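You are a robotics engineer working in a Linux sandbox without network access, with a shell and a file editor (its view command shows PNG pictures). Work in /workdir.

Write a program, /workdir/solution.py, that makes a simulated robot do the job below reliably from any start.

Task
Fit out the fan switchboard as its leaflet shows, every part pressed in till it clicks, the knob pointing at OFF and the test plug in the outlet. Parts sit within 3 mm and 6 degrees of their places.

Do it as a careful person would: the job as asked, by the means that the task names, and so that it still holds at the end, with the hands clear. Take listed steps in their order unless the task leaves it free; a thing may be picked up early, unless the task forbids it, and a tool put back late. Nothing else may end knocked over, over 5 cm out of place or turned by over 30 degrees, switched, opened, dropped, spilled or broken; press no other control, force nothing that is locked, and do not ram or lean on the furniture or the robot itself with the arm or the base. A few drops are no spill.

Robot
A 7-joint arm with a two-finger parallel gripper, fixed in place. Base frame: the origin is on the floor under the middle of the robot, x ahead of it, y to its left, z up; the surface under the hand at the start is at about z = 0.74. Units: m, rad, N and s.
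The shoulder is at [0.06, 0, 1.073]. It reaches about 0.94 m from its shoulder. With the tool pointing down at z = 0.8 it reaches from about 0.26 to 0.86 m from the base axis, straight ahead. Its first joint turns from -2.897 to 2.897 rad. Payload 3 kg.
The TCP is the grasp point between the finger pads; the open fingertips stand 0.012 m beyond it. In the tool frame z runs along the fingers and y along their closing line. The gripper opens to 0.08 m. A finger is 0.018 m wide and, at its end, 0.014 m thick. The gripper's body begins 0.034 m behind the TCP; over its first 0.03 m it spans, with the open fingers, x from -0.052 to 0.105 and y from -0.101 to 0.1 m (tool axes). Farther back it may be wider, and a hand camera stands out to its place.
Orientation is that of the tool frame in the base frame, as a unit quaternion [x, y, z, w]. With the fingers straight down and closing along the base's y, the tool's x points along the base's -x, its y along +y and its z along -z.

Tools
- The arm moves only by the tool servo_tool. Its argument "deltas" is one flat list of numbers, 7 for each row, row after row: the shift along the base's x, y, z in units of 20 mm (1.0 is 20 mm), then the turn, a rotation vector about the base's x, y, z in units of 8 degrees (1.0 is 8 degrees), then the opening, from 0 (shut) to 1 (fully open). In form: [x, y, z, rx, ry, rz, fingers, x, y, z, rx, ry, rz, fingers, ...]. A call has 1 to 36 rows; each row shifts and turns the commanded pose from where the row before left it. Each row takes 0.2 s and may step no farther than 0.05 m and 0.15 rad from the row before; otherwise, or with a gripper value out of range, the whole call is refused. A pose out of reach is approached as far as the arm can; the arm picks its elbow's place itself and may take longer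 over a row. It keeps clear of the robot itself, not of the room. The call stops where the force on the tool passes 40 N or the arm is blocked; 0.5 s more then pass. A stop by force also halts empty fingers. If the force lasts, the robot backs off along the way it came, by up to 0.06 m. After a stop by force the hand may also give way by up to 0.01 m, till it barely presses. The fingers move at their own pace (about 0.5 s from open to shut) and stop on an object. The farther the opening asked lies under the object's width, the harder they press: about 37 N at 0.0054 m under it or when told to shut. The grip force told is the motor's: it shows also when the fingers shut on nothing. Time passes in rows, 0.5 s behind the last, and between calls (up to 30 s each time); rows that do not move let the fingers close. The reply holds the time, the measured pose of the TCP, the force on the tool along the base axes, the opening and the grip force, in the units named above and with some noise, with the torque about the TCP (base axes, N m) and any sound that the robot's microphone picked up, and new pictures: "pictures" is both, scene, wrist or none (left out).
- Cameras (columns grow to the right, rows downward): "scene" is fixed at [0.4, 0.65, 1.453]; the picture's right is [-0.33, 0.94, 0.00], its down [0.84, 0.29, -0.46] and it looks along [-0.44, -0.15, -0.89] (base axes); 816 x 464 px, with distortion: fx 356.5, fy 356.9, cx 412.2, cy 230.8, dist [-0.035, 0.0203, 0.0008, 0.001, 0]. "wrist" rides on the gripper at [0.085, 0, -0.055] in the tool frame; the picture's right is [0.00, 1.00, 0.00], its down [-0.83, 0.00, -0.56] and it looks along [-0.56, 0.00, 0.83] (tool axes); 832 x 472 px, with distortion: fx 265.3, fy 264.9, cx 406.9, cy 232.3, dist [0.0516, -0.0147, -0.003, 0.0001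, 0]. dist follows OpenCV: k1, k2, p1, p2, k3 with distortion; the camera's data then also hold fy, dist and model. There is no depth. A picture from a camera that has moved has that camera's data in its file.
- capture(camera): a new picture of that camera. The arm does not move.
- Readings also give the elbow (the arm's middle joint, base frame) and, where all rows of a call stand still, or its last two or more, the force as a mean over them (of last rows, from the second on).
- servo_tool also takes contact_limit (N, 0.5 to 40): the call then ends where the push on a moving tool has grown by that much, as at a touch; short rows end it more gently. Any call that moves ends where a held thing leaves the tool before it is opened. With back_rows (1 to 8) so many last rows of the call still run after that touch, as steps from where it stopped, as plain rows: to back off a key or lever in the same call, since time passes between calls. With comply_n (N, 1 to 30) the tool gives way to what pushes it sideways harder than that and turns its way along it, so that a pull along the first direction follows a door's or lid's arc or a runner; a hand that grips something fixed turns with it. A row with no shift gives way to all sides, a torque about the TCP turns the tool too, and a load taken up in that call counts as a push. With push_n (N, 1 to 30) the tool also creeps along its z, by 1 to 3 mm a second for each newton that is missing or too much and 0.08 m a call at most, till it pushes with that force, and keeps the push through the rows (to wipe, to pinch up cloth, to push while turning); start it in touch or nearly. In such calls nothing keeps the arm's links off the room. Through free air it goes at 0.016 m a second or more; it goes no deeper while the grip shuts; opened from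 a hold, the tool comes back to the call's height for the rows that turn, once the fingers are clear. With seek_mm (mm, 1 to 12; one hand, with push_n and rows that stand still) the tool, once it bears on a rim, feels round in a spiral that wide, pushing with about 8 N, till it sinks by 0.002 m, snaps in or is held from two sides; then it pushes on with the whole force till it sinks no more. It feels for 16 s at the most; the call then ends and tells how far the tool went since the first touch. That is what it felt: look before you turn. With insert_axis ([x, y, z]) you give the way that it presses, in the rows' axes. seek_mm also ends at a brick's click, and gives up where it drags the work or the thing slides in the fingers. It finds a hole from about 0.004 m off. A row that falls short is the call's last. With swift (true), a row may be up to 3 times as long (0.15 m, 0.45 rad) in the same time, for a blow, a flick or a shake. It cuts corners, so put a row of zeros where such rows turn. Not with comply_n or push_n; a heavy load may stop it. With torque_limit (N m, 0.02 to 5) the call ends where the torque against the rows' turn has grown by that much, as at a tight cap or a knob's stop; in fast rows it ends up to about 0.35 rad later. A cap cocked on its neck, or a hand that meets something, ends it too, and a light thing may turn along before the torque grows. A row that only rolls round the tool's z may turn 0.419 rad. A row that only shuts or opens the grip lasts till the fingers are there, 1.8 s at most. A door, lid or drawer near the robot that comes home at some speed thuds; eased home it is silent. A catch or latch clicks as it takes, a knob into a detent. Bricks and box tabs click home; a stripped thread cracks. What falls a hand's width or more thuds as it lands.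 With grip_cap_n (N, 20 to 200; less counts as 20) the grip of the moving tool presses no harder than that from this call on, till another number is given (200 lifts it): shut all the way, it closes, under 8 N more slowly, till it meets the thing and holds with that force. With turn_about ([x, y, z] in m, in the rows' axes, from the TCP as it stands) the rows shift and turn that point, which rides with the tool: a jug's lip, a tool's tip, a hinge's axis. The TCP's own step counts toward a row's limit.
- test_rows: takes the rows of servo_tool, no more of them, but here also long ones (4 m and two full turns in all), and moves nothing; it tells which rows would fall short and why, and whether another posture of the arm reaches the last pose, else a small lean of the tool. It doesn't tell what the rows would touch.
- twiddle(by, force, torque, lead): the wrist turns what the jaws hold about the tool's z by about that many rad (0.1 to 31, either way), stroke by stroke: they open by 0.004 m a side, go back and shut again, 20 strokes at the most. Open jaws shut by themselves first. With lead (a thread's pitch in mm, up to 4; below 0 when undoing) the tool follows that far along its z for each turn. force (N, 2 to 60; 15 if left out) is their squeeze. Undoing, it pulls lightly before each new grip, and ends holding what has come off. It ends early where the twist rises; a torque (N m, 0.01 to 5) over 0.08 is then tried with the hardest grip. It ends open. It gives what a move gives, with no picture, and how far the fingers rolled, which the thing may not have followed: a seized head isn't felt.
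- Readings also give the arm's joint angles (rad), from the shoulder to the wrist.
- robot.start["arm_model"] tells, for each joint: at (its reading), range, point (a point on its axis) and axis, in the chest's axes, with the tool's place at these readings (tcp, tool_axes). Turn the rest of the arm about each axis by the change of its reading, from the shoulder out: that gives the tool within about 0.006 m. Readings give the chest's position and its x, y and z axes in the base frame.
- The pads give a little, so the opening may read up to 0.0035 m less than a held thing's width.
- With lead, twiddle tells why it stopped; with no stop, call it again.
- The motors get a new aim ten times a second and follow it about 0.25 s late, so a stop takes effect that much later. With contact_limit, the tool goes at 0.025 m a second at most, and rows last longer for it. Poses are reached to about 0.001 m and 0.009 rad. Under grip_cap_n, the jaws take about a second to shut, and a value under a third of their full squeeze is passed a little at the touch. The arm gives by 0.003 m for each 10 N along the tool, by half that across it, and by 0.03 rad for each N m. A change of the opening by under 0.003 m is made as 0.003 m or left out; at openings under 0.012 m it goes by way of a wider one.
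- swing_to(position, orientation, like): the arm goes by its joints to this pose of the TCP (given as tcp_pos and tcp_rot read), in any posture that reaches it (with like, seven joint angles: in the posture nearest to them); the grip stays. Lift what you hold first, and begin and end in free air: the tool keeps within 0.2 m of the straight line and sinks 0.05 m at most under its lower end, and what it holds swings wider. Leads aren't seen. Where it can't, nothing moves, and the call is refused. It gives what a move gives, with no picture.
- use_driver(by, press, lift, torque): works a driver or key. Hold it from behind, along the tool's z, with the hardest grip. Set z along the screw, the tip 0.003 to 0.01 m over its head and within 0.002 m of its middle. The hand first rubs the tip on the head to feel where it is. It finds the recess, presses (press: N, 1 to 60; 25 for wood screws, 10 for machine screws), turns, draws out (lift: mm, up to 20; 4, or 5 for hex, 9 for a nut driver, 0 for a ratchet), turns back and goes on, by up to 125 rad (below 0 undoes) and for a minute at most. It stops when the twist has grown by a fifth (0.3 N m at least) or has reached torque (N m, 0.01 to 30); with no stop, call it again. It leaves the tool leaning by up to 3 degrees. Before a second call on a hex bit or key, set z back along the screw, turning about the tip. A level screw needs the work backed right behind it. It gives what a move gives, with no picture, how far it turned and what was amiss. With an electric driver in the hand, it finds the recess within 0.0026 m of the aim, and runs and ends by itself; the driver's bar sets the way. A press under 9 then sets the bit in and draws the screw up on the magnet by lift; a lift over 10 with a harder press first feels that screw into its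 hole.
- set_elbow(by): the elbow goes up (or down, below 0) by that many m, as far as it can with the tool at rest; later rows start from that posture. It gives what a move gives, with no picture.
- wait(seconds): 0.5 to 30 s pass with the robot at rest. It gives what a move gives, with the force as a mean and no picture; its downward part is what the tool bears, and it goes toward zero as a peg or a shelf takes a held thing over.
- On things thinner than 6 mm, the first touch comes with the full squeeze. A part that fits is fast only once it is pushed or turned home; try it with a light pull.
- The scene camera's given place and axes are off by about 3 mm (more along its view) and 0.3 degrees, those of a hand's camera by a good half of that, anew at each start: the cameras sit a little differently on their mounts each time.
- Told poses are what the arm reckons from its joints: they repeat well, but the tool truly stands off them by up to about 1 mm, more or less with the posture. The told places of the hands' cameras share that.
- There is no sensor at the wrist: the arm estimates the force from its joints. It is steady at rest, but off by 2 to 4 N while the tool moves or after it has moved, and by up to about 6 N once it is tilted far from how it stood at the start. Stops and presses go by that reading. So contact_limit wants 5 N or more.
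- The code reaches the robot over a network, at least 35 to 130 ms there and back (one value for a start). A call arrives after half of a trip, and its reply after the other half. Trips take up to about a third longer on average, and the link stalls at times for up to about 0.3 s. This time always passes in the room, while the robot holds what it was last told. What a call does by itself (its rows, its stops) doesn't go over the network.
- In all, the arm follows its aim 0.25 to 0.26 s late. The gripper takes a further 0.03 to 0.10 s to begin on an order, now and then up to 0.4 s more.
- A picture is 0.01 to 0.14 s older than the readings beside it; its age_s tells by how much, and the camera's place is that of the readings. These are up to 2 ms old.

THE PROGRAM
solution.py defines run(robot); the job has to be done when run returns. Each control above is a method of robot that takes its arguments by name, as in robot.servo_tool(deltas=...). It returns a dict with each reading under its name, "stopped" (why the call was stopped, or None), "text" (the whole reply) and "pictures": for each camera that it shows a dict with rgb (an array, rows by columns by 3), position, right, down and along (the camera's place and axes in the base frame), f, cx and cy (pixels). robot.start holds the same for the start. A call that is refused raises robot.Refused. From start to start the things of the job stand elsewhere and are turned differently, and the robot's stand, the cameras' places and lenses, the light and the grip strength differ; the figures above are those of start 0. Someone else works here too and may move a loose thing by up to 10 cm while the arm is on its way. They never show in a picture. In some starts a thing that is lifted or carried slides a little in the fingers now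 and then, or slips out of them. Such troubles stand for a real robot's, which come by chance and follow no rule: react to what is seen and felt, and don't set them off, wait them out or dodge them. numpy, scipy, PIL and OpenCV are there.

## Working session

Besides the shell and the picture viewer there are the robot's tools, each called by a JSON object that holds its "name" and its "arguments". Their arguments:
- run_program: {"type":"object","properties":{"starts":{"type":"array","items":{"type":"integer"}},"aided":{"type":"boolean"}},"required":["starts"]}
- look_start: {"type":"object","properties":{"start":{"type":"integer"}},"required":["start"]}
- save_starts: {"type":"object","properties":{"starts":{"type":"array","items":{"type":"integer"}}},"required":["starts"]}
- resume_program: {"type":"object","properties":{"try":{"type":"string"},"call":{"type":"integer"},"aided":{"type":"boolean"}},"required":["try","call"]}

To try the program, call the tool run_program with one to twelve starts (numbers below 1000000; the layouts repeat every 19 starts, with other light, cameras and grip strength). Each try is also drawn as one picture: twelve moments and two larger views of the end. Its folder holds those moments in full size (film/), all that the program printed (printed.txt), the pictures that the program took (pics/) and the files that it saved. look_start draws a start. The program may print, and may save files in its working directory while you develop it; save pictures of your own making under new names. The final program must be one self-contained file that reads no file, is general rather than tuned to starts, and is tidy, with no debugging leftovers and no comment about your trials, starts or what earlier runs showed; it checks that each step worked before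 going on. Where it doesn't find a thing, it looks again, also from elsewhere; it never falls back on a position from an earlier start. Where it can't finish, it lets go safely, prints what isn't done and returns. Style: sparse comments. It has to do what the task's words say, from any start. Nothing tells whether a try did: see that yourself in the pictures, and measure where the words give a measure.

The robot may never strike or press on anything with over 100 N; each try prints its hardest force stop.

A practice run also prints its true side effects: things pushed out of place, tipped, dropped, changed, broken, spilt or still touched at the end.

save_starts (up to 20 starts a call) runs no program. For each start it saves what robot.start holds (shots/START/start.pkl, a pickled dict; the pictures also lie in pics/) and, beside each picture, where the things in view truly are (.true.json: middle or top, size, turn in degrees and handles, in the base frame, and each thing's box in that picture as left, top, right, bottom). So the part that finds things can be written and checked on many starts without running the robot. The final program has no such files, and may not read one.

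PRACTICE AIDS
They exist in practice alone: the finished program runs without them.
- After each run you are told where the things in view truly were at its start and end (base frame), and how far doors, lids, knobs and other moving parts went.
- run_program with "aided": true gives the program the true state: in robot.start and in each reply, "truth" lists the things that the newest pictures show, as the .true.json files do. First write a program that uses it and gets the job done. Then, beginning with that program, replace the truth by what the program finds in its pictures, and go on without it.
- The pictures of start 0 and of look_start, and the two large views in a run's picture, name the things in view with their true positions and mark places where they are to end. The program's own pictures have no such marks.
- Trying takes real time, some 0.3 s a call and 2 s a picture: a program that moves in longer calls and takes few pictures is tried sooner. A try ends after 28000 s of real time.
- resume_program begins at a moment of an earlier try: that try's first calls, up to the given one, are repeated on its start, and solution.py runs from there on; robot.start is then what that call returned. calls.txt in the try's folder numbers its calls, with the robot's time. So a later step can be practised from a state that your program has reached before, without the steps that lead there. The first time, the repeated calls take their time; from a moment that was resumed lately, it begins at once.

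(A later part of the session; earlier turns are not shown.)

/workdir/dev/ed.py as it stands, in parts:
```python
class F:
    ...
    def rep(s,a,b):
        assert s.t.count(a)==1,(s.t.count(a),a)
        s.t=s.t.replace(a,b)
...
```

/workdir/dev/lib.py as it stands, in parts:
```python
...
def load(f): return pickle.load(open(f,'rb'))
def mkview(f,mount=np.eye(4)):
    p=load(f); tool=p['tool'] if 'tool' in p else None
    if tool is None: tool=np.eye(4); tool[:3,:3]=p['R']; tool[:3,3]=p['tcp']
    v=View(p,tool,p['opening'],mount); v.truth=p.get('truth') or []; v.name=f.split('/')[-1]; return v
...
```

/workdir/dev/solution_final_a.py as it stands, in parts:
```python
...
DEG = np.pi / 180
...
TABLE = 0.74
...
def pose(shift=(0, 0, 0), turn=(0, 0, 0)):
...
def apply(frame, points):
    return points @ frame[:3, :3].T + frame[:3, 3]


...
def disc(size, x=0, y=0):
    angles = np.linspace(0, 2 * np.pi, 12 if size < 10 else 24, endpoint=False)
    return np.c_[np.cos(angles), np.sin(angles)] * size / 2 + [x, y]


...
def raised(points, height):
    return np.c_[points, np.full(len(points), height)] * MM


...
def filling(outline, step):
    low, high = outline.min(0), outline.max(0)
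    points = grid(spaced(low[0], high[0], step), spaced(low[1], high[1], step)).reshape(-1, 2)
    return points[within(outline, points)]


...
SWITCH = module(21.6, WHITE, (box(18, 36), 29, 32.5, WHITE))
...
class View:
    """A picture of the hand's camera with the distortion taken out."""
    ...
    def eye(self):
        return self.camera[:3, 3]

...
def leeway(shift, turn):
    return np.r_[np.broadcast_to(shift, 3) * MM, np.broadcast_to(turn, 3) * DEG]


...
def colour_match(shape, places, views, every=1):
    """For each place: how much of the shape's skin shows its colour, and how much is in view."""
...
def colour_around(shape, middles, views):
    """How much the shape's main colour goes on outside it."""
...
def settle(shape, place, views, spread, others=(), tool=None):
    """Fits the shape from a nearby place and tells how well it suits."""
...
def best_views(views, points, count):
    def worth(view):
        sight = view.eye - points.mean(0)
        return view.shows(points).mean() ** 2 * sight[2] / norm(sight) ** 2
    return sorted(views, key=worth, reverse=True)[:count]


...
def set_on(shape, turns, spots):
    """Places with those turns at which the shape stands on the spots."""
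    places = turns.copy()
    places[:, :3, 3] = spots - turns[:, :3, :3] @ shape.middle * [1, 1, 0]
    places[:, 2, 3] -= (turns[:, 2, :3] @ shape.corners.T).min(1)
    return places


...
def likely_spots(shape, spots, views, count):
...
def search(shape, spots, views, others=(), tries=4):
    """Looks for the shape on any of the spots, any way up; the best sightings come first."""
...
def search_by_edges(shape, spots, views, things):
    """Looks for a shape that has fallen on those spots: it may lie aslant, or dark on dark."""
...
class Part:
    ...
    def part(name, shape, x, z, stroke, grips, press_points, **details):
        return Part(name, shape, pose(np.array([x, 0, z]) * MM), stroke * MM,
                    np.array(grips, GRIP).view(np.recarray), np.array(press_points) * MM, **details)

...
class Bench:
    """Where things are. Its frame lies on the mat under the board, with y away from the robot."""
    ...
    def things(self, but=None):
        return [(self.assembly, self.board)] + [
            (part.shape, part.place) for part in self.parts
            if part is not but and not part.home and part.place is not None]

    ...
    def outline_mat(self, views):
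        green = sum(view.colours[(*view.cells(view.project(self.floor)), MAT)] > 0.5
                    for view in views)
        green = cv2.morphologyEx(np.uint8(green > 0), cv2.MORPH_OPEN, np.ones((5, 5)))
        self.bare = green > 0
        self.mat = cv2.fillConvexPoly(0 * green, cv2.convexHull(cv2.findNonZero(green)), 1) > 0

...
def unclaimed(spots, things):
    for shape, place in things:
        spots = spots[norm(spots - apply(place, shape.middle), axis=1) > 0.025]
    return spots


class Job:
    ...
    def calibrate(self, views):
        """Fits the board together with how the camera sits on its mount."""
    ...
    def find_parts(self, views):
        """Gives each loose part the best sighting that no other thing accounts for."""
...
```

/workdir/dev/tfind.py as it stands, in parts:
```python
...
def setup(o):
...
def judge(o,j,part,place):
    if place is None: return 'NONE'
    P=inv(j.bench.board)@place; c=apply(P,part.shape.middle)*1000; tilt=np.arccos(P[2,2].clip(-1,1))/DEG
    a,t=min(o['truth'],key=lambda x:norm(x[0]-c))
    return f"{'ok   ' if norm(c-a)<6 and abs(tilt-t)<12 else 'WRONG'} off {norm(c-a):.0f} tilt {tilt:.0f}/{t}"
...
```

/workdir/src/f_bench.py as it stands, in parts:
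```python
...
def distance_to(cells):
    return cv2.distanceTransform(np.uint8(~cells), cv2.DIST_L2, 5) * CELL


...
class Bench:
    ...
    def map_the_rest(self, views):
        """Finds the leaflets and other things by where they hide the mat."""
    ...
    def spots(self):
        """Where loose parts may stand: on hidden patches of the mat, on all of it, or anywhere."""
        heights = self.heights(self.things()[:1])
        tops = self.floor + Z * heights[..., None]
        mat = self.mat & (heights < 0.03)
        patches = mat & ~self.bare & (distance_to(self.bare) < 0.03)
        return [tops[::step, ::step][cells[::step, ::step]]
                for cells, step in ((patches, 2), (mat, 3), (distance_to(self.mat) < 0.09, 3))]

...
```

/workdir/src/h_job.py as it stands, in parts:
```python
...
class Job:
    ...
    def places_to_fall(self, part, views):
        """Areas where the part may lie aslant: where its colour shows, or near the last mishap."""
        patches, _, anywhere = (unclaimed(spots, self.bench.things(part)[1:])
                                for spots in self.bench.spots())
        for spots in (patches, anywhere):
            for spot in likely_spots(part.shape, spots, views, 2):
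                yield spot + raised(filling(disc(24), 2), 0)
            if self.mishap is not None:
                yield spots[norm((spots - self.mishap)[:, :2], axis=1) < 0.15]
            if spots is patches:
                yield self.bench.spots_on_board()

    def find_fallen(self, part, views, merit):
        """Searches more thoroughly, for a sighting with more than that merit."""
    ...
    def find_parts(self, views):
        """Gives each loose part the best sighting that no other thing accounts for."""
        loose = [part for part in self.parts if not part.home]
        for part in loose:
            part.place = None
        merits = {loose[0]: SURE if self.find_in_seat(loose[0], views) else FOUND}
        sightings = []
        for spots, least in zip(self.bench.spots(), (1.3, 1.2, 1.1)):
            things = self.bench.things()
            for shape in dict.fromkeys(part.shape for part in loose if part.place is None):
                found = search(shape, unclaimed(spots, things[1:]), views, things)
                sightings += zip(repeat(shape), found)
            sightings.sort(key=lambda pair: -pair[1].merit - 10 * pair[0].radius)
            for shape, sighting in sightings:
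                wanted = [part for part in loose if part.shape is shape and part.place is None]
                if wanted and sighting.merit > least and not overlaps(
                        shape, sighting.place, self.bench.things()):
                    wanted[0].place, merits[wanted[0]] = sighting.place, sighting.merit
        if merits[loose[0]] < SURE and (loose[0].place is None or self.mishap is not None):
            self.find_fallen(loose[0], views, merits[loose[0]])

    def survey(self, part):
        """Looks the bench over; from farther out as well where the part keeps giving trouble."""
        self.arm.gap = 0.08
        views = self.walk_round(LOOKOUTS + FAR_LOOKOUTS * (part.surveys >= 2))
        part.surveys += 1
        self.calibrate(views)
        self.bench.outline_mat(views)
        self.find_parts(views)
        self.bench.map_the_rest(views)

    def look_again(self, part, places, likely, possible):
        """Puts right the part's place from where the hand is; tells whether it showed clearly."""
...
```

View /workdir/v/m94.png

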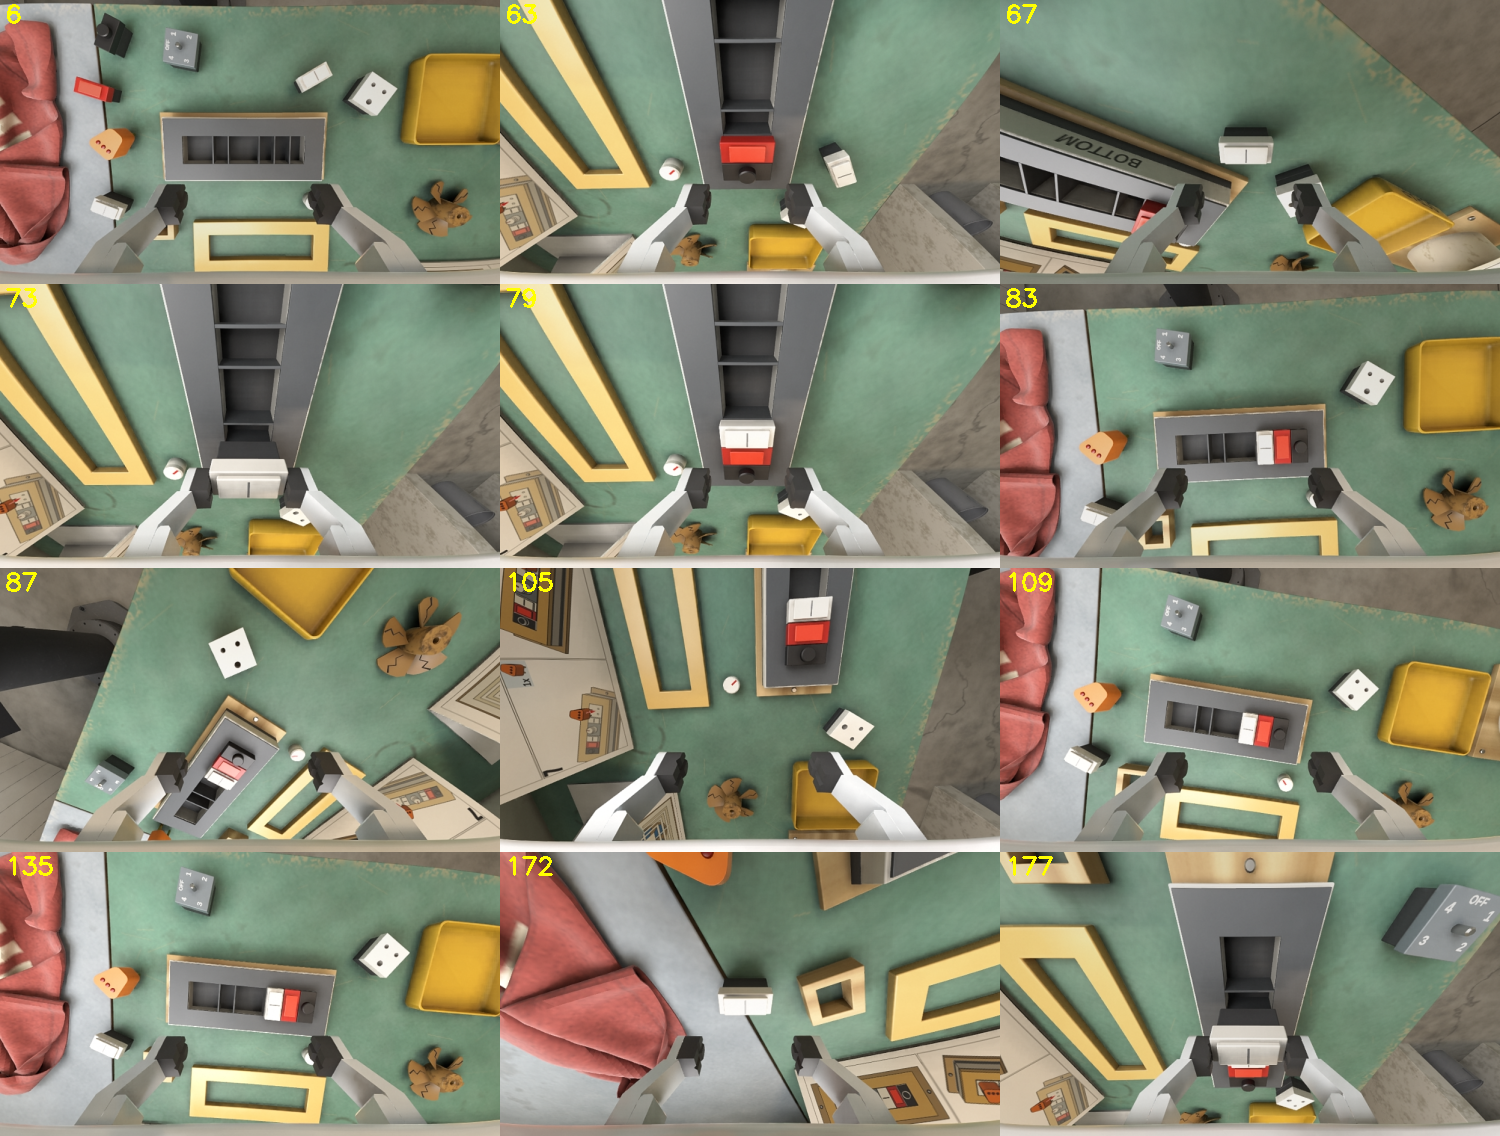

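```bash
cd /workdir && cat dev/lib.py; ls dev; cat dev/tfind.py | head -60
```

```text
import glob,pickle,time,sys
for _f in sorted(glob.glob('/workdir/src/[a-z]_*.py')): exec(compile(open(_f).read(),_f,'exec'))
np.set_printoptions(precision=2,suppress=True,linewidth=170)
def load(f): return pickle.load(open(f,'rb'))
def mkview(f,mount=np.eye(4)):
    p=load(f); tool=p['tool'] if 'tool' in p else None
    if tool is None: tool=np.eye(4); tool[:3,:3]=p['R']; tool[:3,3]=p['tcp']
    v=View(p,tool,p['opening'],mount); v.truth=p.get('truth') or []; v.name=f.split('/')[-1]; return v
KINDS=dict(fuse=FUSE,lamp=LAMP,switch=SWITCH,regulator=REGULATOR,outlet=OUTLET,frame=FRAME,knob=KNOB,plug=PLUG)
def truths(views):
    out=[]
    for v in views:
        for t in v.truth:
            k=[k for k in KINDS if k in t['name'] and 'leaflet' not in t['name']]
            if k and not any(o[0]==k[0] and norm(np.array(o[1]['centre'])-t['centre'])<.005 for o in out): out.append((k[0],t))
    return out
def draw(shape,place,view,z=4,pad=12,others=()):
    pts,_=visible_edges(shape,place,view,others)
    c=view.project(apply(place,shape.corners)); lo=np.clip(c.min(0).astype(int)-pad,0,view.size-9); hi=np.clip(c.max(0).astype(int)+pad,lo+8,view.size)
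    im=cv2.resize(view.rgb[lo[1]:hi[1],lo[0]:hi[0],::-1].astype(np.uint8),None,fx=z,fy=z,interpolation=cv2.INTER_CUBIC)
    for u in (view.project(apply(place,pts))-lo+.5)*z-.5: cv2.circle(im,(int(u[0]*16),int(u[1]*16)),14,(255,0,255),-1,cv2.LINE_AA,4)
    return im[::-1,::-1]
def tile(ims,cols,f='/workdir/v/a.png',maxw=1700):
    h=max(i.shape[0] for i in ims); w=max(i.shape[1] for i in ims); rows=-(-len(ims)//cols)
    o=np.zeros((rows*h,cols*w,3),np.uint8)
    for k,i in enumerate(ims): o[k//cols*h:k//cols*h+i.shape[0],k%cols*w:k%cols*w+i.shape[1]]=i
    s=min(1,maxw/o.shape[1],1500/o.shape[0])
    cv2.imwrite(f,cv2.resize(o,None,fx=s,fy=s,interpolation=cv2.INTER_AREA))
def err(a,b):
    d=inv(b)@a; return np.r_[d[:3,3]/MM,Rotation.from_matrix(d[:3,:3]).as_rotvec()/DEG]
E0.npy
base.py
base2.py
build.py
calib.pkl
calib.py
cases.py
colours.npy
colours.py
core0.py
crop.py
ed.py
exp_turn.py
finger.py
fitboard.py
fitdims.py
fitparts.py
fitparts2.py
fitplug.py
gather.py
hard.py
hooks.py
ins.py
label.pkl
label.py
layers.py
lib.py
misses.py
onboard.py
plan.py
plugsheet.py
probe.py
resurveys.py
sets.py
show.py
solution_final_a.py
src_024
src_031
src_034
src_037
src_039
st_034_start122.pkl
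st_034_start124.pkl
st_034_start126.pkl
state.py
stops.py
sum.py
surveys.pkl
t1.py
t2.py
t3.py
t4.py
t5.py
t6.py
t7.py
t8.py
tboard.py
tboardfuse.py
tends.py
tf2.py
tfind.py
tflip.py
thand.py
thue.py
tinsp.py
tknob.py
tknob2.py
tknob3.py
tmarks.py
tmerit.py
tools.py
tplan.py
tplan2.py
tplan3.py
tplug.py
tplug2.py
tplug3.py
tplug4.py
tprom.py
tracks.pkl
trecall.py
tsearch.py
tseat.py
tshape.py
tstate.py
tsurv.py
tsurv2.py
ttrack.py
tum.py
tw.py
vcol.py
x_frame.py
x_rows.py
x_steer.py
# usage: tfind.py run:firstview ... | ok N
exec(open('/workdir/dev/lib.py').read())
S=load('/workdir/dev/surveys.pkl')
def setup(o):
    R='/workdir/runs/'+o['run']+'/'; p=load(R+f"v{o['views'][-1]+1:03d}.pkl")
    vs=[mkview(R+f'v{n:03d}.pkl',p['mount']) for n in o['views']]
    parts=parts_in_order(); st={nm:(place,home) for nm,place,home in p['parts']}
    for q in parts: q.place,q.home=st[q.name]
    b=Bench(p['board'],parts); b.outline_mat(vs)
    part=[q for q in parts if q.name==o['part']][0]; part.home=False
    j=Job.__new__(Job); j.mishap=None if o['mishap'] is None else apply(b.board,np.array(o['mishap'])*MM)
    j.parts=[part]; j.bench=b
    class A: clicked=False
    j.arm=A()
    return j,part,vs
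def judge(o,j,part,place):
    if place is None: return 'NONE'
    P=inv(j.bench.board)@place; c=apply(P,part.shape.middle)*1000; tilt=np.arccos(P[2,2].clip(-1,1))/DEG
    a,t=min(o['truth'],key=lambda x:norm(x[0]-c))
    return f"{'ok   ' if norm(c-a)<6 and abs(tilt-t)<12 else 'WRONG'} off {norm(c-a):.0f} tilt {tilt:.0f}/{t}"
def pick(args):
    if args[0]=='ok':
        c=[o for o in S if o['ok'] and o['mishap'] is not None]; return c[::len(c)//int(args[1])]
    return [o for a in args for o in S if o['run'].replace('start','')==a.split(':')[0] and str(o['views'][0]) in a.split(':')[1].split(',')]
if __name__=='__main__':
    for o in pick(sys.argv[1:]):
        j,part,vs=setup(o); t0=time.time(); j.find_parts(vs)
        print(o['run'],o['views'][0],part.name,judge(o,j,part,part.place),f'{time.time()-t0:.0f}s',flush=True)
```

```bash
cd /workdir && cat dev/hooks.py | head -150; ls runs/042_start61 | head
```

```text
# ---- dev hooks
import pickle, time, traceback
np.set_printoptions(precision=1, suppress=True, linewidth=200)
_LOG = open('log.txt', 'w')
_J = {}
def _t(): return _J['job'].arm.state.get('t', 0) if 'job' in _J else 0
def log(*a, show=False):
    s = f'{_t():6.1f} ' + ' '.join(str(x) for x in a)
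    _LOG.write(s + '\n'); _LOG.flush()
    if show: print(s)
def _e(a, b):
    d = inv(b) @ a; return np.r_[d[:3, 3] / MM, Rotation.from_matrix(d[:3, :3]).as_rotvec() / DEG]
def _b(p):
    j = _J['job']
    return None if p is None else _e(p, j.bench.board) if j.bench else p[:3, 3]
_N = dict(calls=0, views=0)
_init = Job.__init__
def _i(self, robot):
    _init(self, robot); _J['job'] = self
    for p in self.parts[:OPT.get('SKIP', 0)]: p.home = True
Job.__init__ = _i
_follow = Arm.follow
def _f(self, way, **o):
    r = _follow(self, way, **o); _N['calls'] += -(-(len(way) - 1) // 36)
    extra = [l[:60] for l in self.state['text'].splitlines() if l.startswith(('heard', 'stopped', 'the tool went'))]
    log(f"   #{_N['calls']} n{len(way)-1}", o or '', _b(self.tool), 'miss', _e(self.tool, way[-1]), 'F', self.state['ft_force'], f'op {self.opening*1000:.1f}', 'q', np.array(self.state['joint angles'])[[2,4,5,6]], extra or '')
    return r
Arm.follow = _f
_reach = Arm.reaches
def _r(self, *s):
    r = _reach(self, *s); _N['calls'] += 1
    if not r: log('   no reach', _b(s[-1]))
    return r
Arm.reaches = _r
_look = Job.look
def _l(self):
    v = _look(self); _N['views'] += 1
    p = dict(self.arm.state['pictures']['wrist']); p['tool'] = v.tool; p['opening'] = self.arm.opening; p['truth'] = self.arm.state.get('truth'); p['mount'] = self.mount
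    if self.bench: p['board'] = self.bench.board
    p['parts'] = [(q.name, q.place, q.home) for q in self.parts]; p['held'] = self.held and (self.held.name, self.hold)
    pickle.dump(p, open(f"v{_N['views']:03d}.pkl", 'wb')); log('  view', _N['views'])
    return v
Job.look = _l
_track = track
def track(shape, places, views, likely, possible, others=(), tool=None):
    s = _track(shape, places, views, likely, possible, others, tool); place = places[0]
    log('  track', _b(s.place), 'moved', _e(s.place, place), f'e{s.edges:.2f} c{s.colour:.2f} m{s.marks:.2f}')
    return s
_plan = plan_move
def plan_move(bench, arm, part, grips):
    t0 = time.process_time(); r = _plan(bench, arm, part, grips)
    if r is None: log(' no plan', part.name, show=True); return r
    log(' plan', part.name, '' if grips is part.grips else 'MAKESHIFT', 'grip', _e(r[1].tool, DOWN), f'gap {r[1].gap*1000:.0f}', 'rest', _b(r[2]), f'{time.process_time()-t0:.1f}s')
    return r
def _wrap(name, after=None):
    f = getattr(Job, name)
    def g(self, *a, **k):
        log(name, *[x.name for x in a if isinstance(x, Part)], f"(call {_N['calls']})")
        try: r = f(self, *a, **k)
        except Trouble as t:
            if name == 'advance': log('TROUBLE', t, show='practice' not in str(t))
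            raise
        if after: after(self, *a)
        return r
    setattr(Job, name, g)
def _sv(self, part):
    log(' board', self.bench.board[:3, 3] * 1000, 'mount', _e(self.mount, np.eye(4)))
    for p in self.parts:
        if not p.home: log('  ', p.name, _b(p.place))
    h = np.maximum(self.bench.heights(self.bench.things()), self.bench.leaflets)
    im = np.dstack([self.bench.clutter * 5000, h * 3000, self.bench.mat * 60]).clip(0, 255).astype(np.uint8)
    cv2.imwrite(f'map{_N["views"]}.png', np.rot90(im))
_wrap('survey', _sv)
for _n in ('advance', 'take', 'insert', 'set_down', 'press', 'free_hand', 'line_up', 'ease_frame_down', 'turn_to_off'): _wrap(_n)
_wrap('inspect', lambda self, part: log(' seen', part.name, 'click' if self.arm.clicked else 'no click', _e(part.seen_from(self.bench.seat(part)), np.eye(4))))
_run = run
def run(robot):
    try: _run(robot)
    except Exception:
        log(traceback.format_exc(), show=True)
    log('end', _N, show=True)
if OPT.get('DROP'):
    _go = Job.go; _rng = np.random.default_rng(); _drops = {}
    def _g(self, goal):
        if self.held and _drops.get(self.held.name, 0) < OPT.get('MAXD', 1) and _rng.random() < OPT['DROP']:
            _drops[self.held.name] = _drops.get(self.held.name, 0) + 1
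            load = apply(inv(self.hold), np.vstack([self.held.shape.skin[0], self.held.shape.corners]))
            way = way_through([self.arm.tool, *plan_route(self.bench, self.arm.tool, goal, self.arm.gap, load)])
            k = int(_rng.integers(0, max(1, min(len(way) - 2, 14))))
            rows = self.arm.rows(way[:k + 3]); wide = min(1, (self.arm.opening + 0.01) / 0.08)
            for i in range(k, len(rows) // 7): rows[7 * i + 6] = wide
            self.arm.state = self.arm.robot.servo_tool(deltas=rows); _N['calls'] += 1
            log('   DROPPED', self.held.name, 'row', k, _b(self.arm.tool))
            self.arm.stay() if 0 else None
            self.arm.gap = wide * 0.08; self.arm.stay(); self.arm.set_gap(0)
            raise Trouble('practice drop')
        return _go(self, goal)
    Job.go = _g
if OPT.get('ONBOARD'):
    _rng2 = np.random.default_rng(); _done = set(); _ins = Job.insert
    def _i2(self, part):
        if part.name in _done or len(_done) >= OPT['ONBOARD']: return _ins(self, part)
        _done.add(part.name)
        goal = nudged(self.bench.seat(part) @ self.hold, Z * (part.stroke + 0.025), Z * _rng2.uniform(-1, 1))
        where = apply(self.bench.board, np.array([_rng2.uniform(-0.1, 0.1), _rng2.uniform(-0.04, 0.04), 0]))
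        goal[:2, 3] = where[:2]
        if abs(wrist_turn(goal)) > 2.8: goal = nudged(goal, turn=-Z * np.sign(wrist_turn(goal)) * 0.5)
        self.go(goal)
        rows = self.arm.rows(np.array([goal, nudged(goal, np.r_[_rng2.normal(size=2) * 0.012, 0])] + [goal] * 0))
        rows[6] = min(1, (self.arm.opening + 0.01) / 0.08); self.arm.gap = rows[6] * 0.08
        self.arm.state = self.arm.robot.servo_tool(deltas=rows); self.arm.stay(); self.arm.shift(Z * 0.03); self.arm.set_gap(0)
        log('   DROPPED', part.name, _b(self.arm.tool))
        raise Trouble('practice drop')
    Job.insert = _i2
if OPT.get('STEPS'): STEPS_PER_PART = OPT['STEPS']
if OPT.get('UPTO'):
    def _w(self):
        self.find_board()
        for part in self.parts[:OPT['UPTO']]: self.install(part)
    Job.work = _w
if OPT.get('SURVEYS'):
    _sv2 = Job.survey
    def _s2(self):
        _sv2(self)
        if _done and self.surveys >= OPT['SURVEYS']: raise SystemError('enough')
    Job.survey = _s2
_unt = Arm.untwist
def _u(self):
    log('UNTWIST', self.state['joint angles'], show=True); _unt(self); _N['calls'] += 1; log('  now', self.state['joint angles'], self.state['stopped'])
Arm.untwist = _u
if OPT.get('SKIP'):
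    _fb = Job.find_board
    def _fb2(self):
        _fb(self)
        views = self.walk_round(LOOKOUTS); b = self.bench.board
        sc = [fit(self.bench.assembly, p, views, leeway(3, [0.3, 0.3, 2]))[1] + colour_match(self.bench.assembly, p[None], views)[0][0] for p in (b, b @ HALF_TURN)]
        log('orientation', sc, show=True)
        self.bench = Bench(b @ HALF_TURN if sc[1] > sc[0] else b, self.parts); self.parts[0].offered = True
    Job.find_board = _fb2
if OPT.get('TUMBLE'):
    _r3 = np.random.default_rng()
    def _tumble(self, part):
        b = self.bench; relief = b.reliefs()[1]
        for _ in range(3000):
            q = np.array([_r3.uniform(-0.25, 0.25), _r3.uniform(-0.12, 0.2), _r3.uniform(0.035, 0.07)])
            if _r3.random() < 0.6: q[1] = _r3.uniform(0.15, 0.21)
            goal = hand_pose(apply(b.frame, q), _r3.uniform(0, 7), _r3.uniform(-55, 55) * DEG)
            pts = apply(goal @ inv(self.hold), part.shape.corners)
            low = pts.copy(); low[:, 2] = TABLE + 0.005
            if wrist_costs(goal[None])[0] < 3 and relief.hand_room(goal[None], self.arm.opening + 0.02)[0] > 0.004 and relief.room(pts).min() > 0.003 and relief.room(low).min() > 0 and self.arm.reaches(nudged(goal, Z * 0.05), goal): break
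calls.txt
film
film.png
log.txt
map32.png
map54.png
map68.png
map8.png
pics
printed.txt
```

```bash
cd /workdir && cat > dev/replay.py <<'E'
exec(open('/workdir/dev/lib.py').read())
import json
_v=mkview('/workdir/runs/042_start61/v003.pkl'); CAM=inv(_v.tool)@_v.told
def picview(f):
    p=json.load(open(f+'.json')); p['rgb']=cv2.imread(f+'.png')[...,::-1]
    told=pose(p['position'],Rotation.from_matrix(np.column_stack([p[k] for k in('right','down','along')])).as_rotvec())
    return View(p,told@inv(CAM),0.08,np.eye(4))
def job_for(R,ns,board_xy,yaw,home=0):
    class Rb: start=dict(opening=0.08)
    j=Job(Rb()); j.bench=Bench(pose([*board_xy,0.7795],Z*yaw*DEG),j.parts)
    for p in j.parts[:home]: p.home=p.offered=True
    vs=[picview(f'{R}/pics/{n:03d}_wrist') for n in ns]
    j.calibrate(vs); j.bench.outline_mat(vs)
    return j,vs
E
cat > dev/t94.py <<'E'
exec(open('/workdir/dev/replay.py').read())
R='/workdir/runs/044_start94'
target=np.array([0.5,0.504,0.756])
for ns,home in (((6,10,13,17,20,24,29),0),((83,87,90,93,97,100,105),3),((109,112,116,119,122,125,131),3)):
    j,vs=job_for(R,ns,(0.283,0.587),-45,home)
    print('survey',ns[0])
    for name,spots in zip(('patches','mat','any'),j.bench.spots()):
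        d=norm(spots[:,:2]-target[:2],axis=1).min()
        ls=likely_spots(SWITCH,spots,vs,8)
        print(' ',name,len(spots),f'nearest spot {d*1000:.0f}','likely off',(norm(ls[:,:2]-target[:2],axis=1)*1000).round())
    place=set_on(SWITCH,pose(turn=Z*21*DEG)[None],np.r_[target[:2],TABLE])[0]
    near=best_views(vs,apply(place,SWITCH.corners),4)
    s=settle(SWITCH,place,near,leeway(3,6),j.bench.things())
    m,a=colour_match(SWITCH,s.place[None],vs,4)
    print('  true',f'merit {s.merit:.2f} e{s.edges:.2f} c{s.colour:.2f}',m/a,a,colour_around(SWITCH,target[None],vs))
    r=search(SWITCH,np.r_[target[:2],TABLE]+raised(filling(disc(20),4),0),vs,j.bench.things(),tries=1)
    print('  local search',[(round(x.merit,2),round(norm(apply(x.place,SWITCH.middle)-target)*1000)) for x in r])
    for k in range(2):
        t0=time.time(); j.find_parts(vs)
        print('  found',[(p.name,None if p.place is None else round(norm(apply(p.place,SWITCH.middle)-target)*1000)) for p in j.parts if 'switch' in p.name and not p.home],f'{time.time()-t0:.0f}s',flush=True)
E
OMP_NUM_THREADS=1 python3 dev/t94.py
```

```text
survey 6
  patches 5095 nearest spot 2 likely off [373. 437. 269. 449. 258. 315. 292.]
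  mat 10217 nearest spot 2 likely off [374. 435. 269. 124. 171. 324.]
  any 15249 nearest spot 2 likely off [373. 437. 267. 326. 219. 225. 265. 436.]
  true merit 1.60 e0.75 c0.86 [0.87] [42.81] [0.41]
  local search [(np.float64(1.62), 2), (np.float64(1.62), 2), (np.float64(1.61), 2)]
  found [('first switch', 372), ('second switch', 2)] 41s
  found [('first switch', 372), ('second switch', None)] 43s
survey 83
  patches 4968 nearest spot 2 likely off [436. 267. 284. 181. 223. 134. 449.   3.]
  mat 10777 nearest spot 2 likely off [438. 268. 443. 678. 277. 152. 127. 180.]
  any 15449 nearest spot 2 likely off [436. 268. 204. 213. 288. 687. 181. 254.]
  true merit 1.45 e0.63 c0.82 [0.84] [43.47] [0.4]
  local search [(np.float64(1.09), 18), (np.float64(1.09), 18), (np.float64(1.09), 17)]
  found [('second switch', None)] 85s
  found [('second switch', None)] 82s
survey 109
  patches 5059 nearest spot 2 likely off [437. 269. 446.   3. 267. 185.]
  mat 10752 nearest spot 3 likely off [435. 269. 306. 233.   5. 449. 182. 578.]
  any 15548 nearest spot 3 likely off [438. 268. 197. 326. 333. 245. 226.   5.]
  true merit 1.59 e0.76 c0.83 [0.84] [56.62] [0.41]
  local search [(np.float64(1.35), 5), (np.float64(1.33), 2), (np.float64(1.33), 5)]
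  found [('second switch', None)] 84s
  found [('second switch', 2)] 26s
```

```bash
cd /workdir && cat > dev/t94b.py <<'E'
exec(open('/workdir/dev/replay.py').read())
R='/workdir/runs/044_start94'
target=np.array([0.5,0.504,0.756])
sets=(((6,10,13,17,20,24,29),0),((83,87,90,93,97,100,105),3),((109,112,116,119,122,125,131),3))
for ns,home in [sets[int(a)] for a in sys.argv[1:]]:
    j,vs=job_for(R,ns,(0.283,0.587),-45,home)
    ff=j.find_fallen; j.find_fallen=lambda *a:None
    j.find_parts(vs); part=j.parts[3]; part.place=None
    print('survey',ns[0],[p.name for p in j.parts if p.place is None and not p.home])
    things=j.bench.things()
    spots=unclaimed(j.bench.spots()[0],things[1:])
    for k in range(4):
        ls=likely_spots(SWITCH,spots,vs,8)
        print('  unclaimed patches: off',(norm(ls[:,:2]-target[:2],axis=1)*1000).round(), (apply(inv(j.bench.frame),ls)[:3,:2]*1000).round().tolist())
    for k in range(4):
        r=search(SWITCH,spots,vs,things)
        print('  search',[(float(round(x.merit,2)),round(norm(apply(x.place,SWITCH.middle)-target)*1000)) for x in r[:4]],flush=True)
    for k in range(3):
        r=search_by_edges(SWITCH,np.r_[target[:2],TABLE]+raised(filling(disc(24),2),0),vs,things); r.sort(key=lambda x:-x.merit)
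        print('  by edges',[(float(round(x.merit,2)),round(norm(apply(x.place,SWITCH.middle)-target)*1000)) for x in r[:3]],flush=True)
E
(OMP_NUM_THREADS=1 python3 dev/t94b.py 1 > v/o1.txt &  OMP_NUM_THREADS=1 python3 dev/t94b.py 0 2 > v/o2.txt; wait); cat v/o1.txt v/o2.txt
```

```text
survey 83 ['second switch']
  unclaimed patches: off [447. 291. 181. 338. 258. 512. 523. 620.] [[-197.0, 275.0], [-13.0, 278.0], [193.0, 273.0]]
  unclaimed patches: off [180. 291. 448. 355. 239. 179. 510. 600.] [[193.0, 273.0], [-20.0, 269.0], [-197.0, 278.0]]
  unclaimed patches: off [444. 173. 288. 194. 239.   7. 204. 535.] [[-193.0, 275.0], [182.0, 264.0], [-17.0, 268.0]]
  unclaimed patches: off [446. 181. 282. 225. 126. 202. 530. 190.] [[-196.0, 274.0], [193.0, 273.0], [-9.0, 269.0]]
  search [(0.99, 265), (0.98, 179), (0.93, 177), (0.9, 266)]
  search [(1.05, 123), (1.04, 124), (1.01, 124), (0.99, 199)]
  search [(1.07, 140), (1.05, 148), (1.04, 146), (0.99, 177)]
  search [(1.25, 141), (1.09, 436), (1.08, 432), (1.07, 429)]
  by edges [(1.48, 2), (1.47, 2), (1.45, 2)]
  by edges [(1.48, 2), (1.47, 2), (1.45, 2)]
  by edges [(1.47, 2), (1.47, 2), (1.47, 2)]
survey 6 ['second switch']
  unclaimed patches: off [374. 328. 442.] [[-103.0, -107.0], [164.0, -231.0], [-192.0, 274.0]]
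  unclaimed patches: off [270. 444. 296. 406.   3. 180. 202. 539.] [[88.0, -146.0], [-194.0, 274.0], [-20.0, 278.0]]
  unclaimed patches: off [449. 296.   3. 181. 179. 609. 538. 673.] [[-200.0, 274.0], [-27.0, 269.0], [215.0, 94.0]]
  unclaimed patches: off [267. 267. 438. 304.   3. 439. 196. 272.] [[90.0, -144.0], [189.0, -172.0], [-89.0, -225.0]]
  search [(1.1, 437), (0.99, 435), (0.99, 179), (0.97, 439)]
  search [(1.61, 2), (1.6, 2), (1.6, 2), (0.91, 449)]
  search [(1.61, 2), (1.6, 2), (1.6, 2), (1.03, 175)]
  search [(1.11, 257), (1.02, 268), (1.01, 268), (0.94, 448)]
  by edges [(1.62, 2), (1.62, 2), (1.62, 2)]
  by edges [(1.62, 2), (1.62, 2), (1.62, 2)]
  by edges [(1.62, 2), (1.62, 2), (1.62, 2)]
survey 109 ['second switch']
  unclaimed patches: off [448. 306. 322. 231. 173. 276. 611. 185.] [[-197.0, 276.0], [-38.0, 271.0], [165.0, -224.0]]
  unclaimed patches: off [235. 451. 316. 289.   7. 610. 526. 533.] [[55.0, 268.0], [-197.0, 285.0], [-49.0, 271.0]]
  unclaimed patches: off [  3. 274. 173. 322. 199. 609. 304. 451.] [[215.0, 94.0], [2.0, 269.0], [180.0, 264.0]]
  unclaimed patches: off [443. 293. 226. 128. 253. 197. 184.   4.] [[-192.0, 276.0], [-22.0, 270.0], [67.0, 267.0]]
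  search [(1.61, 2), (1.58, 2), (1.58, 2), (0.95, 443)]
  search [(1.61, 2), (1.58, 2), (1.58, 2), (0.76, 297)]
  search [(1.61, 2), (1.59, 2), (1.59, 2), (1.3, 135)]
  search [(1.25, 158), (1.14, 157), (1.03, 268), (1.03, 158)]
  by edges [(1.59, 2), (1.59, 2), (1.59, 2)]
  by edges [(1.6, 2), (1.59, 2), (1.59, 2)]
  by edges [(1.59, 2), (1.58, 2), (1.58, 2)]
```

```bash
cd /workdir && cat > /tmp/e1.py <<'E'
exec(open('/workdir/dev/ed.py').read())
with F('f_bench.py') as f:
    f.rep("""        patches = mat & ~self.bare & (distance_to(self.bare) < 0.03)
""","""        patches = mat & ~self.bare & (distance_to(self.bare) < 0.03) & (self.leaflets < 0.02)
""")
with F('h_job.py') as f:
    f.rep("""            self.find_fallen(loose[0], views, merits[loose[0]])
""","""            self.bench.map_the_rest(views)
            self.find_fallen(loose[0], views, merits[loose[0]])
""")
E
python3 /tmp/e1.py && cat > dev/t94c.py <<'E'
exec(open('/workdir/dev/replay.py').read())
R='/workdir/runs/044_start94'
target=np.array([0.5,0.504,0.756])
sets=(((6,10,13,17,20,24,29),0),((83,87,90,93,97,100,105),3),((109,112,116,119,122,125,131),3))
for ns,home in [sets[int(a)] for a in sys.argv[1:]]:
    j,vs=job_for(R,ns,(0.283,0.587),-45,home)
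    ff=j.find_fallen; j.find_fallen=lambda *a:None
    j.find_parts(vs); part=j.parts[3]; part.place=None
    t0=time.time(); j.bench.map_the_rest(vs); print('map',round(time.time()-t0,1))
    print('survey',ns[0],[p.name for p in j.parts if p.place is None and not p.home])
    things=j.bench.things()
    spots=unclaimed(j.bench.spots()[0],things[1:])
    for k in range(8):
        ls=likely_spots(SWITCH,spots,vs,8)
        print('  unclaimed patches: off',(norm(ls[:,:2]-target[:2],axis=1)*1000).round(), (apply(inv(j.bench.frame),ls)[:3,:2]*1000).round().tolist())
E
(OMP_NUM_THREADS=1 python3 dev/t94c.py 1 > v/o1.txt &  OMP_NUM_THREADS=1 python3 dev/t94c.py 0 2 > v/o2.txt; wait); cat v/o1.txt v/o2.txt
```

```text
map 1.0
survey 83 ['second switch']
  unclaimed patches: off [434. 714. 132.] [[-183.0, -87.0], [-393.0, 472.0], [106.0, 14.0]]
  unclaimed patches: off [448. 125.   2. 536. 602. 572. 503. 679.] [[-198.0, 274.0], [107.0, 26.0], [214.0, 94.0]]
  unclaimed patches: off [125. 279. 532. 524. 630. 503. 591.   8.] [[107.0, 25.0], [-3.0, 271.0], [-320.0, 112.0]]
  unclaimed patches: off [122. 605. 716. 524. 603. 523.   9. 555.] [[110.0, 27.0], [-378.0, 226.0], [-400.0, 465.0]]
  unclaimed patches: off [268. 125.   2. 208. 235.] [[91.0, -146.0], [106.0, 26.0], [214.0, 94.0]]
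  unclaimed patches: off [438. 135. 345. 213.] [[-188.0, -85.0], [106.0, 9.0], [70.0, -221.0]]
  unclaimed patches: off [449. 132.   3. 515. 540. 622. 503. 609.] [[-199.0, 275.0], [106.0, 15.0], [214.0, 94.0]]
  unclaimed patches: off [434. 448. 157. 132. 175.] [[-184.0, -86.0], [-197.0, 275.0], [106.0, -23.0]]
map 1.0
survey 6 ['second switch']
  unclaimed patches: off [320. 408.   9. 176. 521. 605. 524. 641.] [[170.0, -224.0], [-41.0, -227.0], [206.0, 101.0]]
  unclaimed patches: off [268. 296.   4. 446. 405. 451.] [[89.0, -145.0], [-27.0, 269.0], [216.0, 94.0]]
  unclaimed patches: off [440. 268. 319. 171. 265. 441.   3.] [[-190.0, -85.0], [89.0, -145.0], [192.0, -225.0]]
  unclaimed patches: off [374. 269. 125.] [[-103.0, -107.0], [89.0, -146.0], [107.0, 25.0]]
  unclaimed patches: off [268. 446.   2. 317. 414. 262. 532. 171.] [[89.0, -145.0], [-195.0, -89.0], [214.0, 95.0]]
  unclaimed patches: off [374. 439.] [[-104.0, -107.0], [-189.0, -86.0]]
  unclaimed patches: off [438. 447. 323.   3. 411.] [[-189.0, -84.0], [-198.0, 274.0], [177.0, -228.0]]
  unclaimed patches: off [438. 269. 153.   3. 391.] [[-189.0, -84.0], [89.0, -146.0], [107.0, -18.0]]
map 0.9
survey 109 ['second switch']
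  unclaimed patches: off [268. 158.   3. 620. 541. 507. 624. 632.] [[88.0, -144.0], [106.0, -23.0], [215.0, 94.0]]
  unclaimed patches: off [269. 228.   6. 657. 522. 648. 606. 565.] [[91.0, -147.0], [63.0, 267.0], [218.0, 94.0]]
  unclaimed patches: off [  5. 405. 339. 531. 627. 512. 502. 653.] [[217.0, 93.0], [-41.0, -222.0], [-102.0, -34.0]]
  unclaimed patches: off [268.   5. 146. 611. 529. 600.] [[90.0, -145.0], [215.0, 97.0], [107.0, -7.0]]
  unclaimed patches: off [446. 125. 226. 622. 537. 331. 657. 597.] [[-196.0, 276.0], [107.0, 26.0], [67.0, 267.0]]
  unclaimed patches: off [270.   7. 530. 600. 523.] [[91.0, -147.0], [219.0, 93.0], [-318.0, 105.0]]
  unclaimed patches: off [268. 159.   7. 525. 663. 553. 504. 591.] [[90.0, -145.0], [107.0, -26.0], [219.0, 93.0]]
  unclaimed patches: off [448. 126.   7. 539. 513. 620. 562. 633.] [[-198.0, 276.0], [107.0, 25.0], [219.0, 93.0]]
```

```bash
cd /workdir && cat > /tmp/e1.py <<'E'
exec(open('/workdir/dev/ed.py').read())
with F('h_job.py') as f:
    f.rep("""        for spots in (patches, anywhere):
            for spot in likely_spots(part.shape, spots, views, 2):
""","""        for spots, count in ((patches, 4), (anywhere, 2)):
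            for spot in likely_spots(part.shape, spots, views, count):
""")
E
python3 /tmp/e1.py && diff -r dev/src_039 src; cat > dev/t94d.py <<'E'
exec(open('/workdir/dev/replay.py').read())
R='/workdir/runs/044_start94'
target=np.array([0.5,0.504,0.756])
sets=(((6,10,13,17,20,24,29),0),((83,87,90,93,97,100,105),3),((109,112,116,119,122,125,131),3))
for ns,home in [sets[int(a)] for a in sys.argv[1:]]:
    j,vs=job_for(R,ns,(0.283,0.587),-45,home)
    for k in range(6):
        j.bench=Bench(j.bench.board,j.parts); j.bench.outline_mat(vs)
        t0=time.time(); j.find_parts(vs); p=j.parts[3]
        print(ns[0],None if p.place is None else round(norm(apply(p.place,SWITCH.middle)-target)*1000),f'{time.time()-t0:.0f}s',flush=True)
E
(OMP_NUM_THREADS=1 timeout 560 python3 dev/t94d.py 1 > v/o1.txt &  OMP_NUM_THREADS=1 timeout 560 python3 dev/t94d.py 2 > v/o2.txt; wait); cat v/o1.txt v/o2.txt
python3 - <<'E'
import pickle,os
S=pickle.load(open('/workdir/dev/surveys.pkl','rb'))
print(len(S),sum(o['mishap'] is not None for o in S),sum(os.path.exists(f"/workdir/runs/{o['run']}/v{o['views'][-1]+1:03d}.pkl") for o in S), sum(not o['ok'] for o in S))
E
```

```text
diff -r dev/src_039/f_bench.py src/f_bench.py
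136c136
<         patches = mat & ~self.bare & (distance_to(self.bare) < 0.03)
---
>         patches = mat & ~self.bare & (distance_to(self.bare) < 0.03) & (self.leaflets < 0.02)
diff -r dev/src_039/h_job.py src/h_job.py
133,134c133,134
<         for spots in (patches, anywhere):
<             for spot in likely_spots(part.shape, spots, views, 2):
---
>         for spots, count in ((patches, 4), (anywhere, 2)):
>             for spot in likely_spots(part.shape, spots, views, count):
172a173
>             self.bench.map_the_rest(views)
83 None 101s
83 None 88s
83 2 106s
83 None 104s
83 None 107s
109 2 28s
109 2 24s
109 2 51s
109 2 23s
109 2 53s
109 2 54s
401 364 401 136
```

```bash
cd /workdir && cat > dev/treg.py <<'E'
import sys
_a=sys.argv[1:]; __name__='x'
exec(open('/workdir/dev/tfind.py').read())
c=[o for o in S if o['ok'] and o['mishap'] is not None]
c=c[::4][int(_a[0])::2]
for o in c:
    j,part,vs=setup(o); t0=time.time(); calls=[]
    ff=j.find_fallen
    def g(*a): calls.append(1); ff(*a)
    j.find_fallen=g; j.find_parts(vs)
    print(o['run'],o['views'][0],part.name,judge(o,j,part,part.place),'FALLEN'*len(calls),f'{time.time()-t0:.0f}s',flush=True)
E
(OMP_NUM_THREADS=1 timeout 1500 python3 dev/treg.py 0 > v/o1.txt 2>&1 &  OMP_NUM_THREADS=1 timeout 1500 python3 dev/treg.py 1 > v/o2.txt 2>&1; wait); cat v/o1.txt v/o2.txt | awk '{n++} /ok  /{k++} /FALLEN/{f++} /FALLEN/&&/ok  /{fo++} END{print n,"surveys",k,"ok;",f,"used thorough search,",fo,"of them ok"}'; grep -hv "ok  " v/o1.txt v/o2.txt
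```

```text
Still running in the background as job /tmp/bash_jobs.1000/d3659072684e (pid 12979).
```

```bash
cd /workdir && cat v/o1.txt v/o2.txt
```

```text
024_start100 10 fuse ok    off 2 tilt 84/87 FALLEN 115s
024_start100 162 cover frame ok    off 2 tilt 0/0  13s
024_start103 42 second switch ok    off 1 tilt 87/87 FALLEN 111s
026_start116 45 first switch ok    off 1 tilt 28/28 FALLEN 106s
026_start116 102 regulator ok    off 1 tilt 1/0  4s
026_start117 32 first switch ok    off 1 tilt 0/0  5s
026_start119 10 fuse ok    off 2 tilt 1/0 FALLEN 117s
031_start116 46 second switch ok    off 1 tilt 82/82 FALLEN 106s
031_start116 146 test plug ok    off 1 tilt 2/3  14s
031_start117 107 outlet ok    off 1 tilt 0/0  5s
031_start119 72 outlet WRONG off 435 tilt 89/180 FALLEN 122s
031_start120 51 lamp ok    off 1 tilt 43/43 FALLEN 77s
034_start121 43 second switch ok    off 2 tilt 87/87 FALLEN 104s
034_start122 24 lamp ok    off 1 tilt 1/0 FALLEN 80s
034_start122 105 test plug ok    off 1 tilt 179/180  4s
034_start122 161 test plug ok    off 1 tilt 179/180  9s
034_start123 64 knob ok    off 1 tilt 0/0  4s
034_start124 93 regulator ok    off 2 tilt 0/0  17s
034_start124 166 test plug ok    off 2 tilt 178/180  4s
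034_start124 222 test plug ok    off 1 tilt 178/180  5s
034_start125 50 second switch ok    off 1 tilt 1/0  4s
034_start126 48 fuse ok    off 2 tilt 86/87 FALLEN 116s
034_start126 171 test plug ok    off 2 tilt 90/90  5s
034_start126 227 test plug ok    off 2 tilt 90/90  9s
024_start100 121 second switch ok    off 2 tilt 1/0 FALLEN 94s
024_start101 34 first switch ok    off 2 tilt 1/0  1s
024_start103 92 knob ok    off 2 tilt 3/0  11s
026_start116 91 second switch ok    off 2 tilt 1/0  2s
026_start116 112 regulator ok    off 2 tilt 1/0  3s
026_start118 48 second switch ok    off 3 tilt 111/112 FALLEN 104s
026_start119 57 regulator ok    off 1 tilt 1/0  18s
031_start116 98 cover frame ok    off 2 tilt 26/26 FALLEN 32s
031_start117 55 second switch ok    off 1 tilt 82/82 FALLEN 22s
031_start119 21 lamp ok    off 1 tilt 1/0  13s
031_start120 23 lamp ok    off 1 tilt 43/43 FALLEN 77s
031_start120 79 lamp ok    off 2 tilt 43/43 FALLEN 78s
034_start121 89 cover frame ok    off 2 tilt 11/12  12s
034_start122 77 test plug ok    off 2 tilt 179/180  4s
034_start122 133 test plug ok    off 1 tilt 178/180  4s
034_start123 13 lamp ok    off 1 tilt 2/0  4s
034_start124 35 fuse ok    off 2 tilt 156/156 FALLEN 121s
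034_start124 138 test plug ok    off 2 tilt 178/180  5s
034_start124 194 test plug ok    off 2 tilt 179/180  5s
034_start124 250 test plug ok    off 2 tilt 179/180  4s
034_start125 99 test plug ok    off 1 tilt 0/0  4s
034_start126 99 second switch ok    off 1 tilt 1/0 FALLEN 105s
034_start126 199 test plug ok    off 2 tilt 90/90  4s
034_start126 255 test plug ok    off 2 tilt 90/90  5s
036_start127 11 test plug ok    off 1 tilt 90/90  4s
036_start127 66 test plug ok    off 2 tilt 90/90  5s
036_start128 52 test plug ok    off 2 tilt 89/90  5s
036_start130 61 test plug ok    off 2 tilt 90/90  5s
036_start130 144 test plug ok    off 1 tilt 90/90  10s
```

```bash
cd /workdir && kill -- -$(cat /tmp/bash_jobs.1000/d3659072684e/pid) 2>/dev/null; sed 's#/workdir/src/#/workdir/dev/src_039/#' dev/lib.py > /tmp/lib_old.py && sed 's#/workdir/dev/lib.py#/tmp/lib_old.py#' dev/tfind.py > /tmp/tfind_old.py && A=031_119:72; (OMP_NUM_THREADS=1 timeout 570 python3 dev/tfind.py $A $A $A $A $A > v/o1.txt 2>&1 &  OMP_NUM_THREADS=1 timeout 570 python3 /tmp/tfind_old.py $A $A $A $A $A > v/o2.txt 2>&1; wait); echo new; cat v/o1.txt; echo old; cat v/o2.txt
```

```text
new
031_start119 72 outlet ok    off 1 tilt 179/180 148s
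031_start119 72 outlet WRONG off 434 tilt 86/180 126s
031_start119 72 outlet WRONG off 436 tilt 102/180 125s
031_start119 72 outlet WRONG off 438 tilt 95/180 126s
035_start122 18 test plug ok    off 1 tilt 179/180 FALLEN 32s
036_start127 39 test plug ok    off 2 tilt 89/90  9s
036_start128 10 test plug ok    off 1 tilt 178/180  8s
036_start130 10 test plug ok    off 2 tilt 90/90  9s
036_start130 104 test plug ok    off 1 tilt 89/90  9s
old
031_start119 72 outlet ok    off 1 tilt 179/180 123s
031_start119 72 outlet ok    off 1 tilt 179/180 95s
031_start119 72 outlet ok    off 1 tilt 179/180 103s
031_start119 72 outlet WRONG off 436 tilt 90/180 105s
031_start119 72 outlet ok    off 1 tilt 179/180 103s
```

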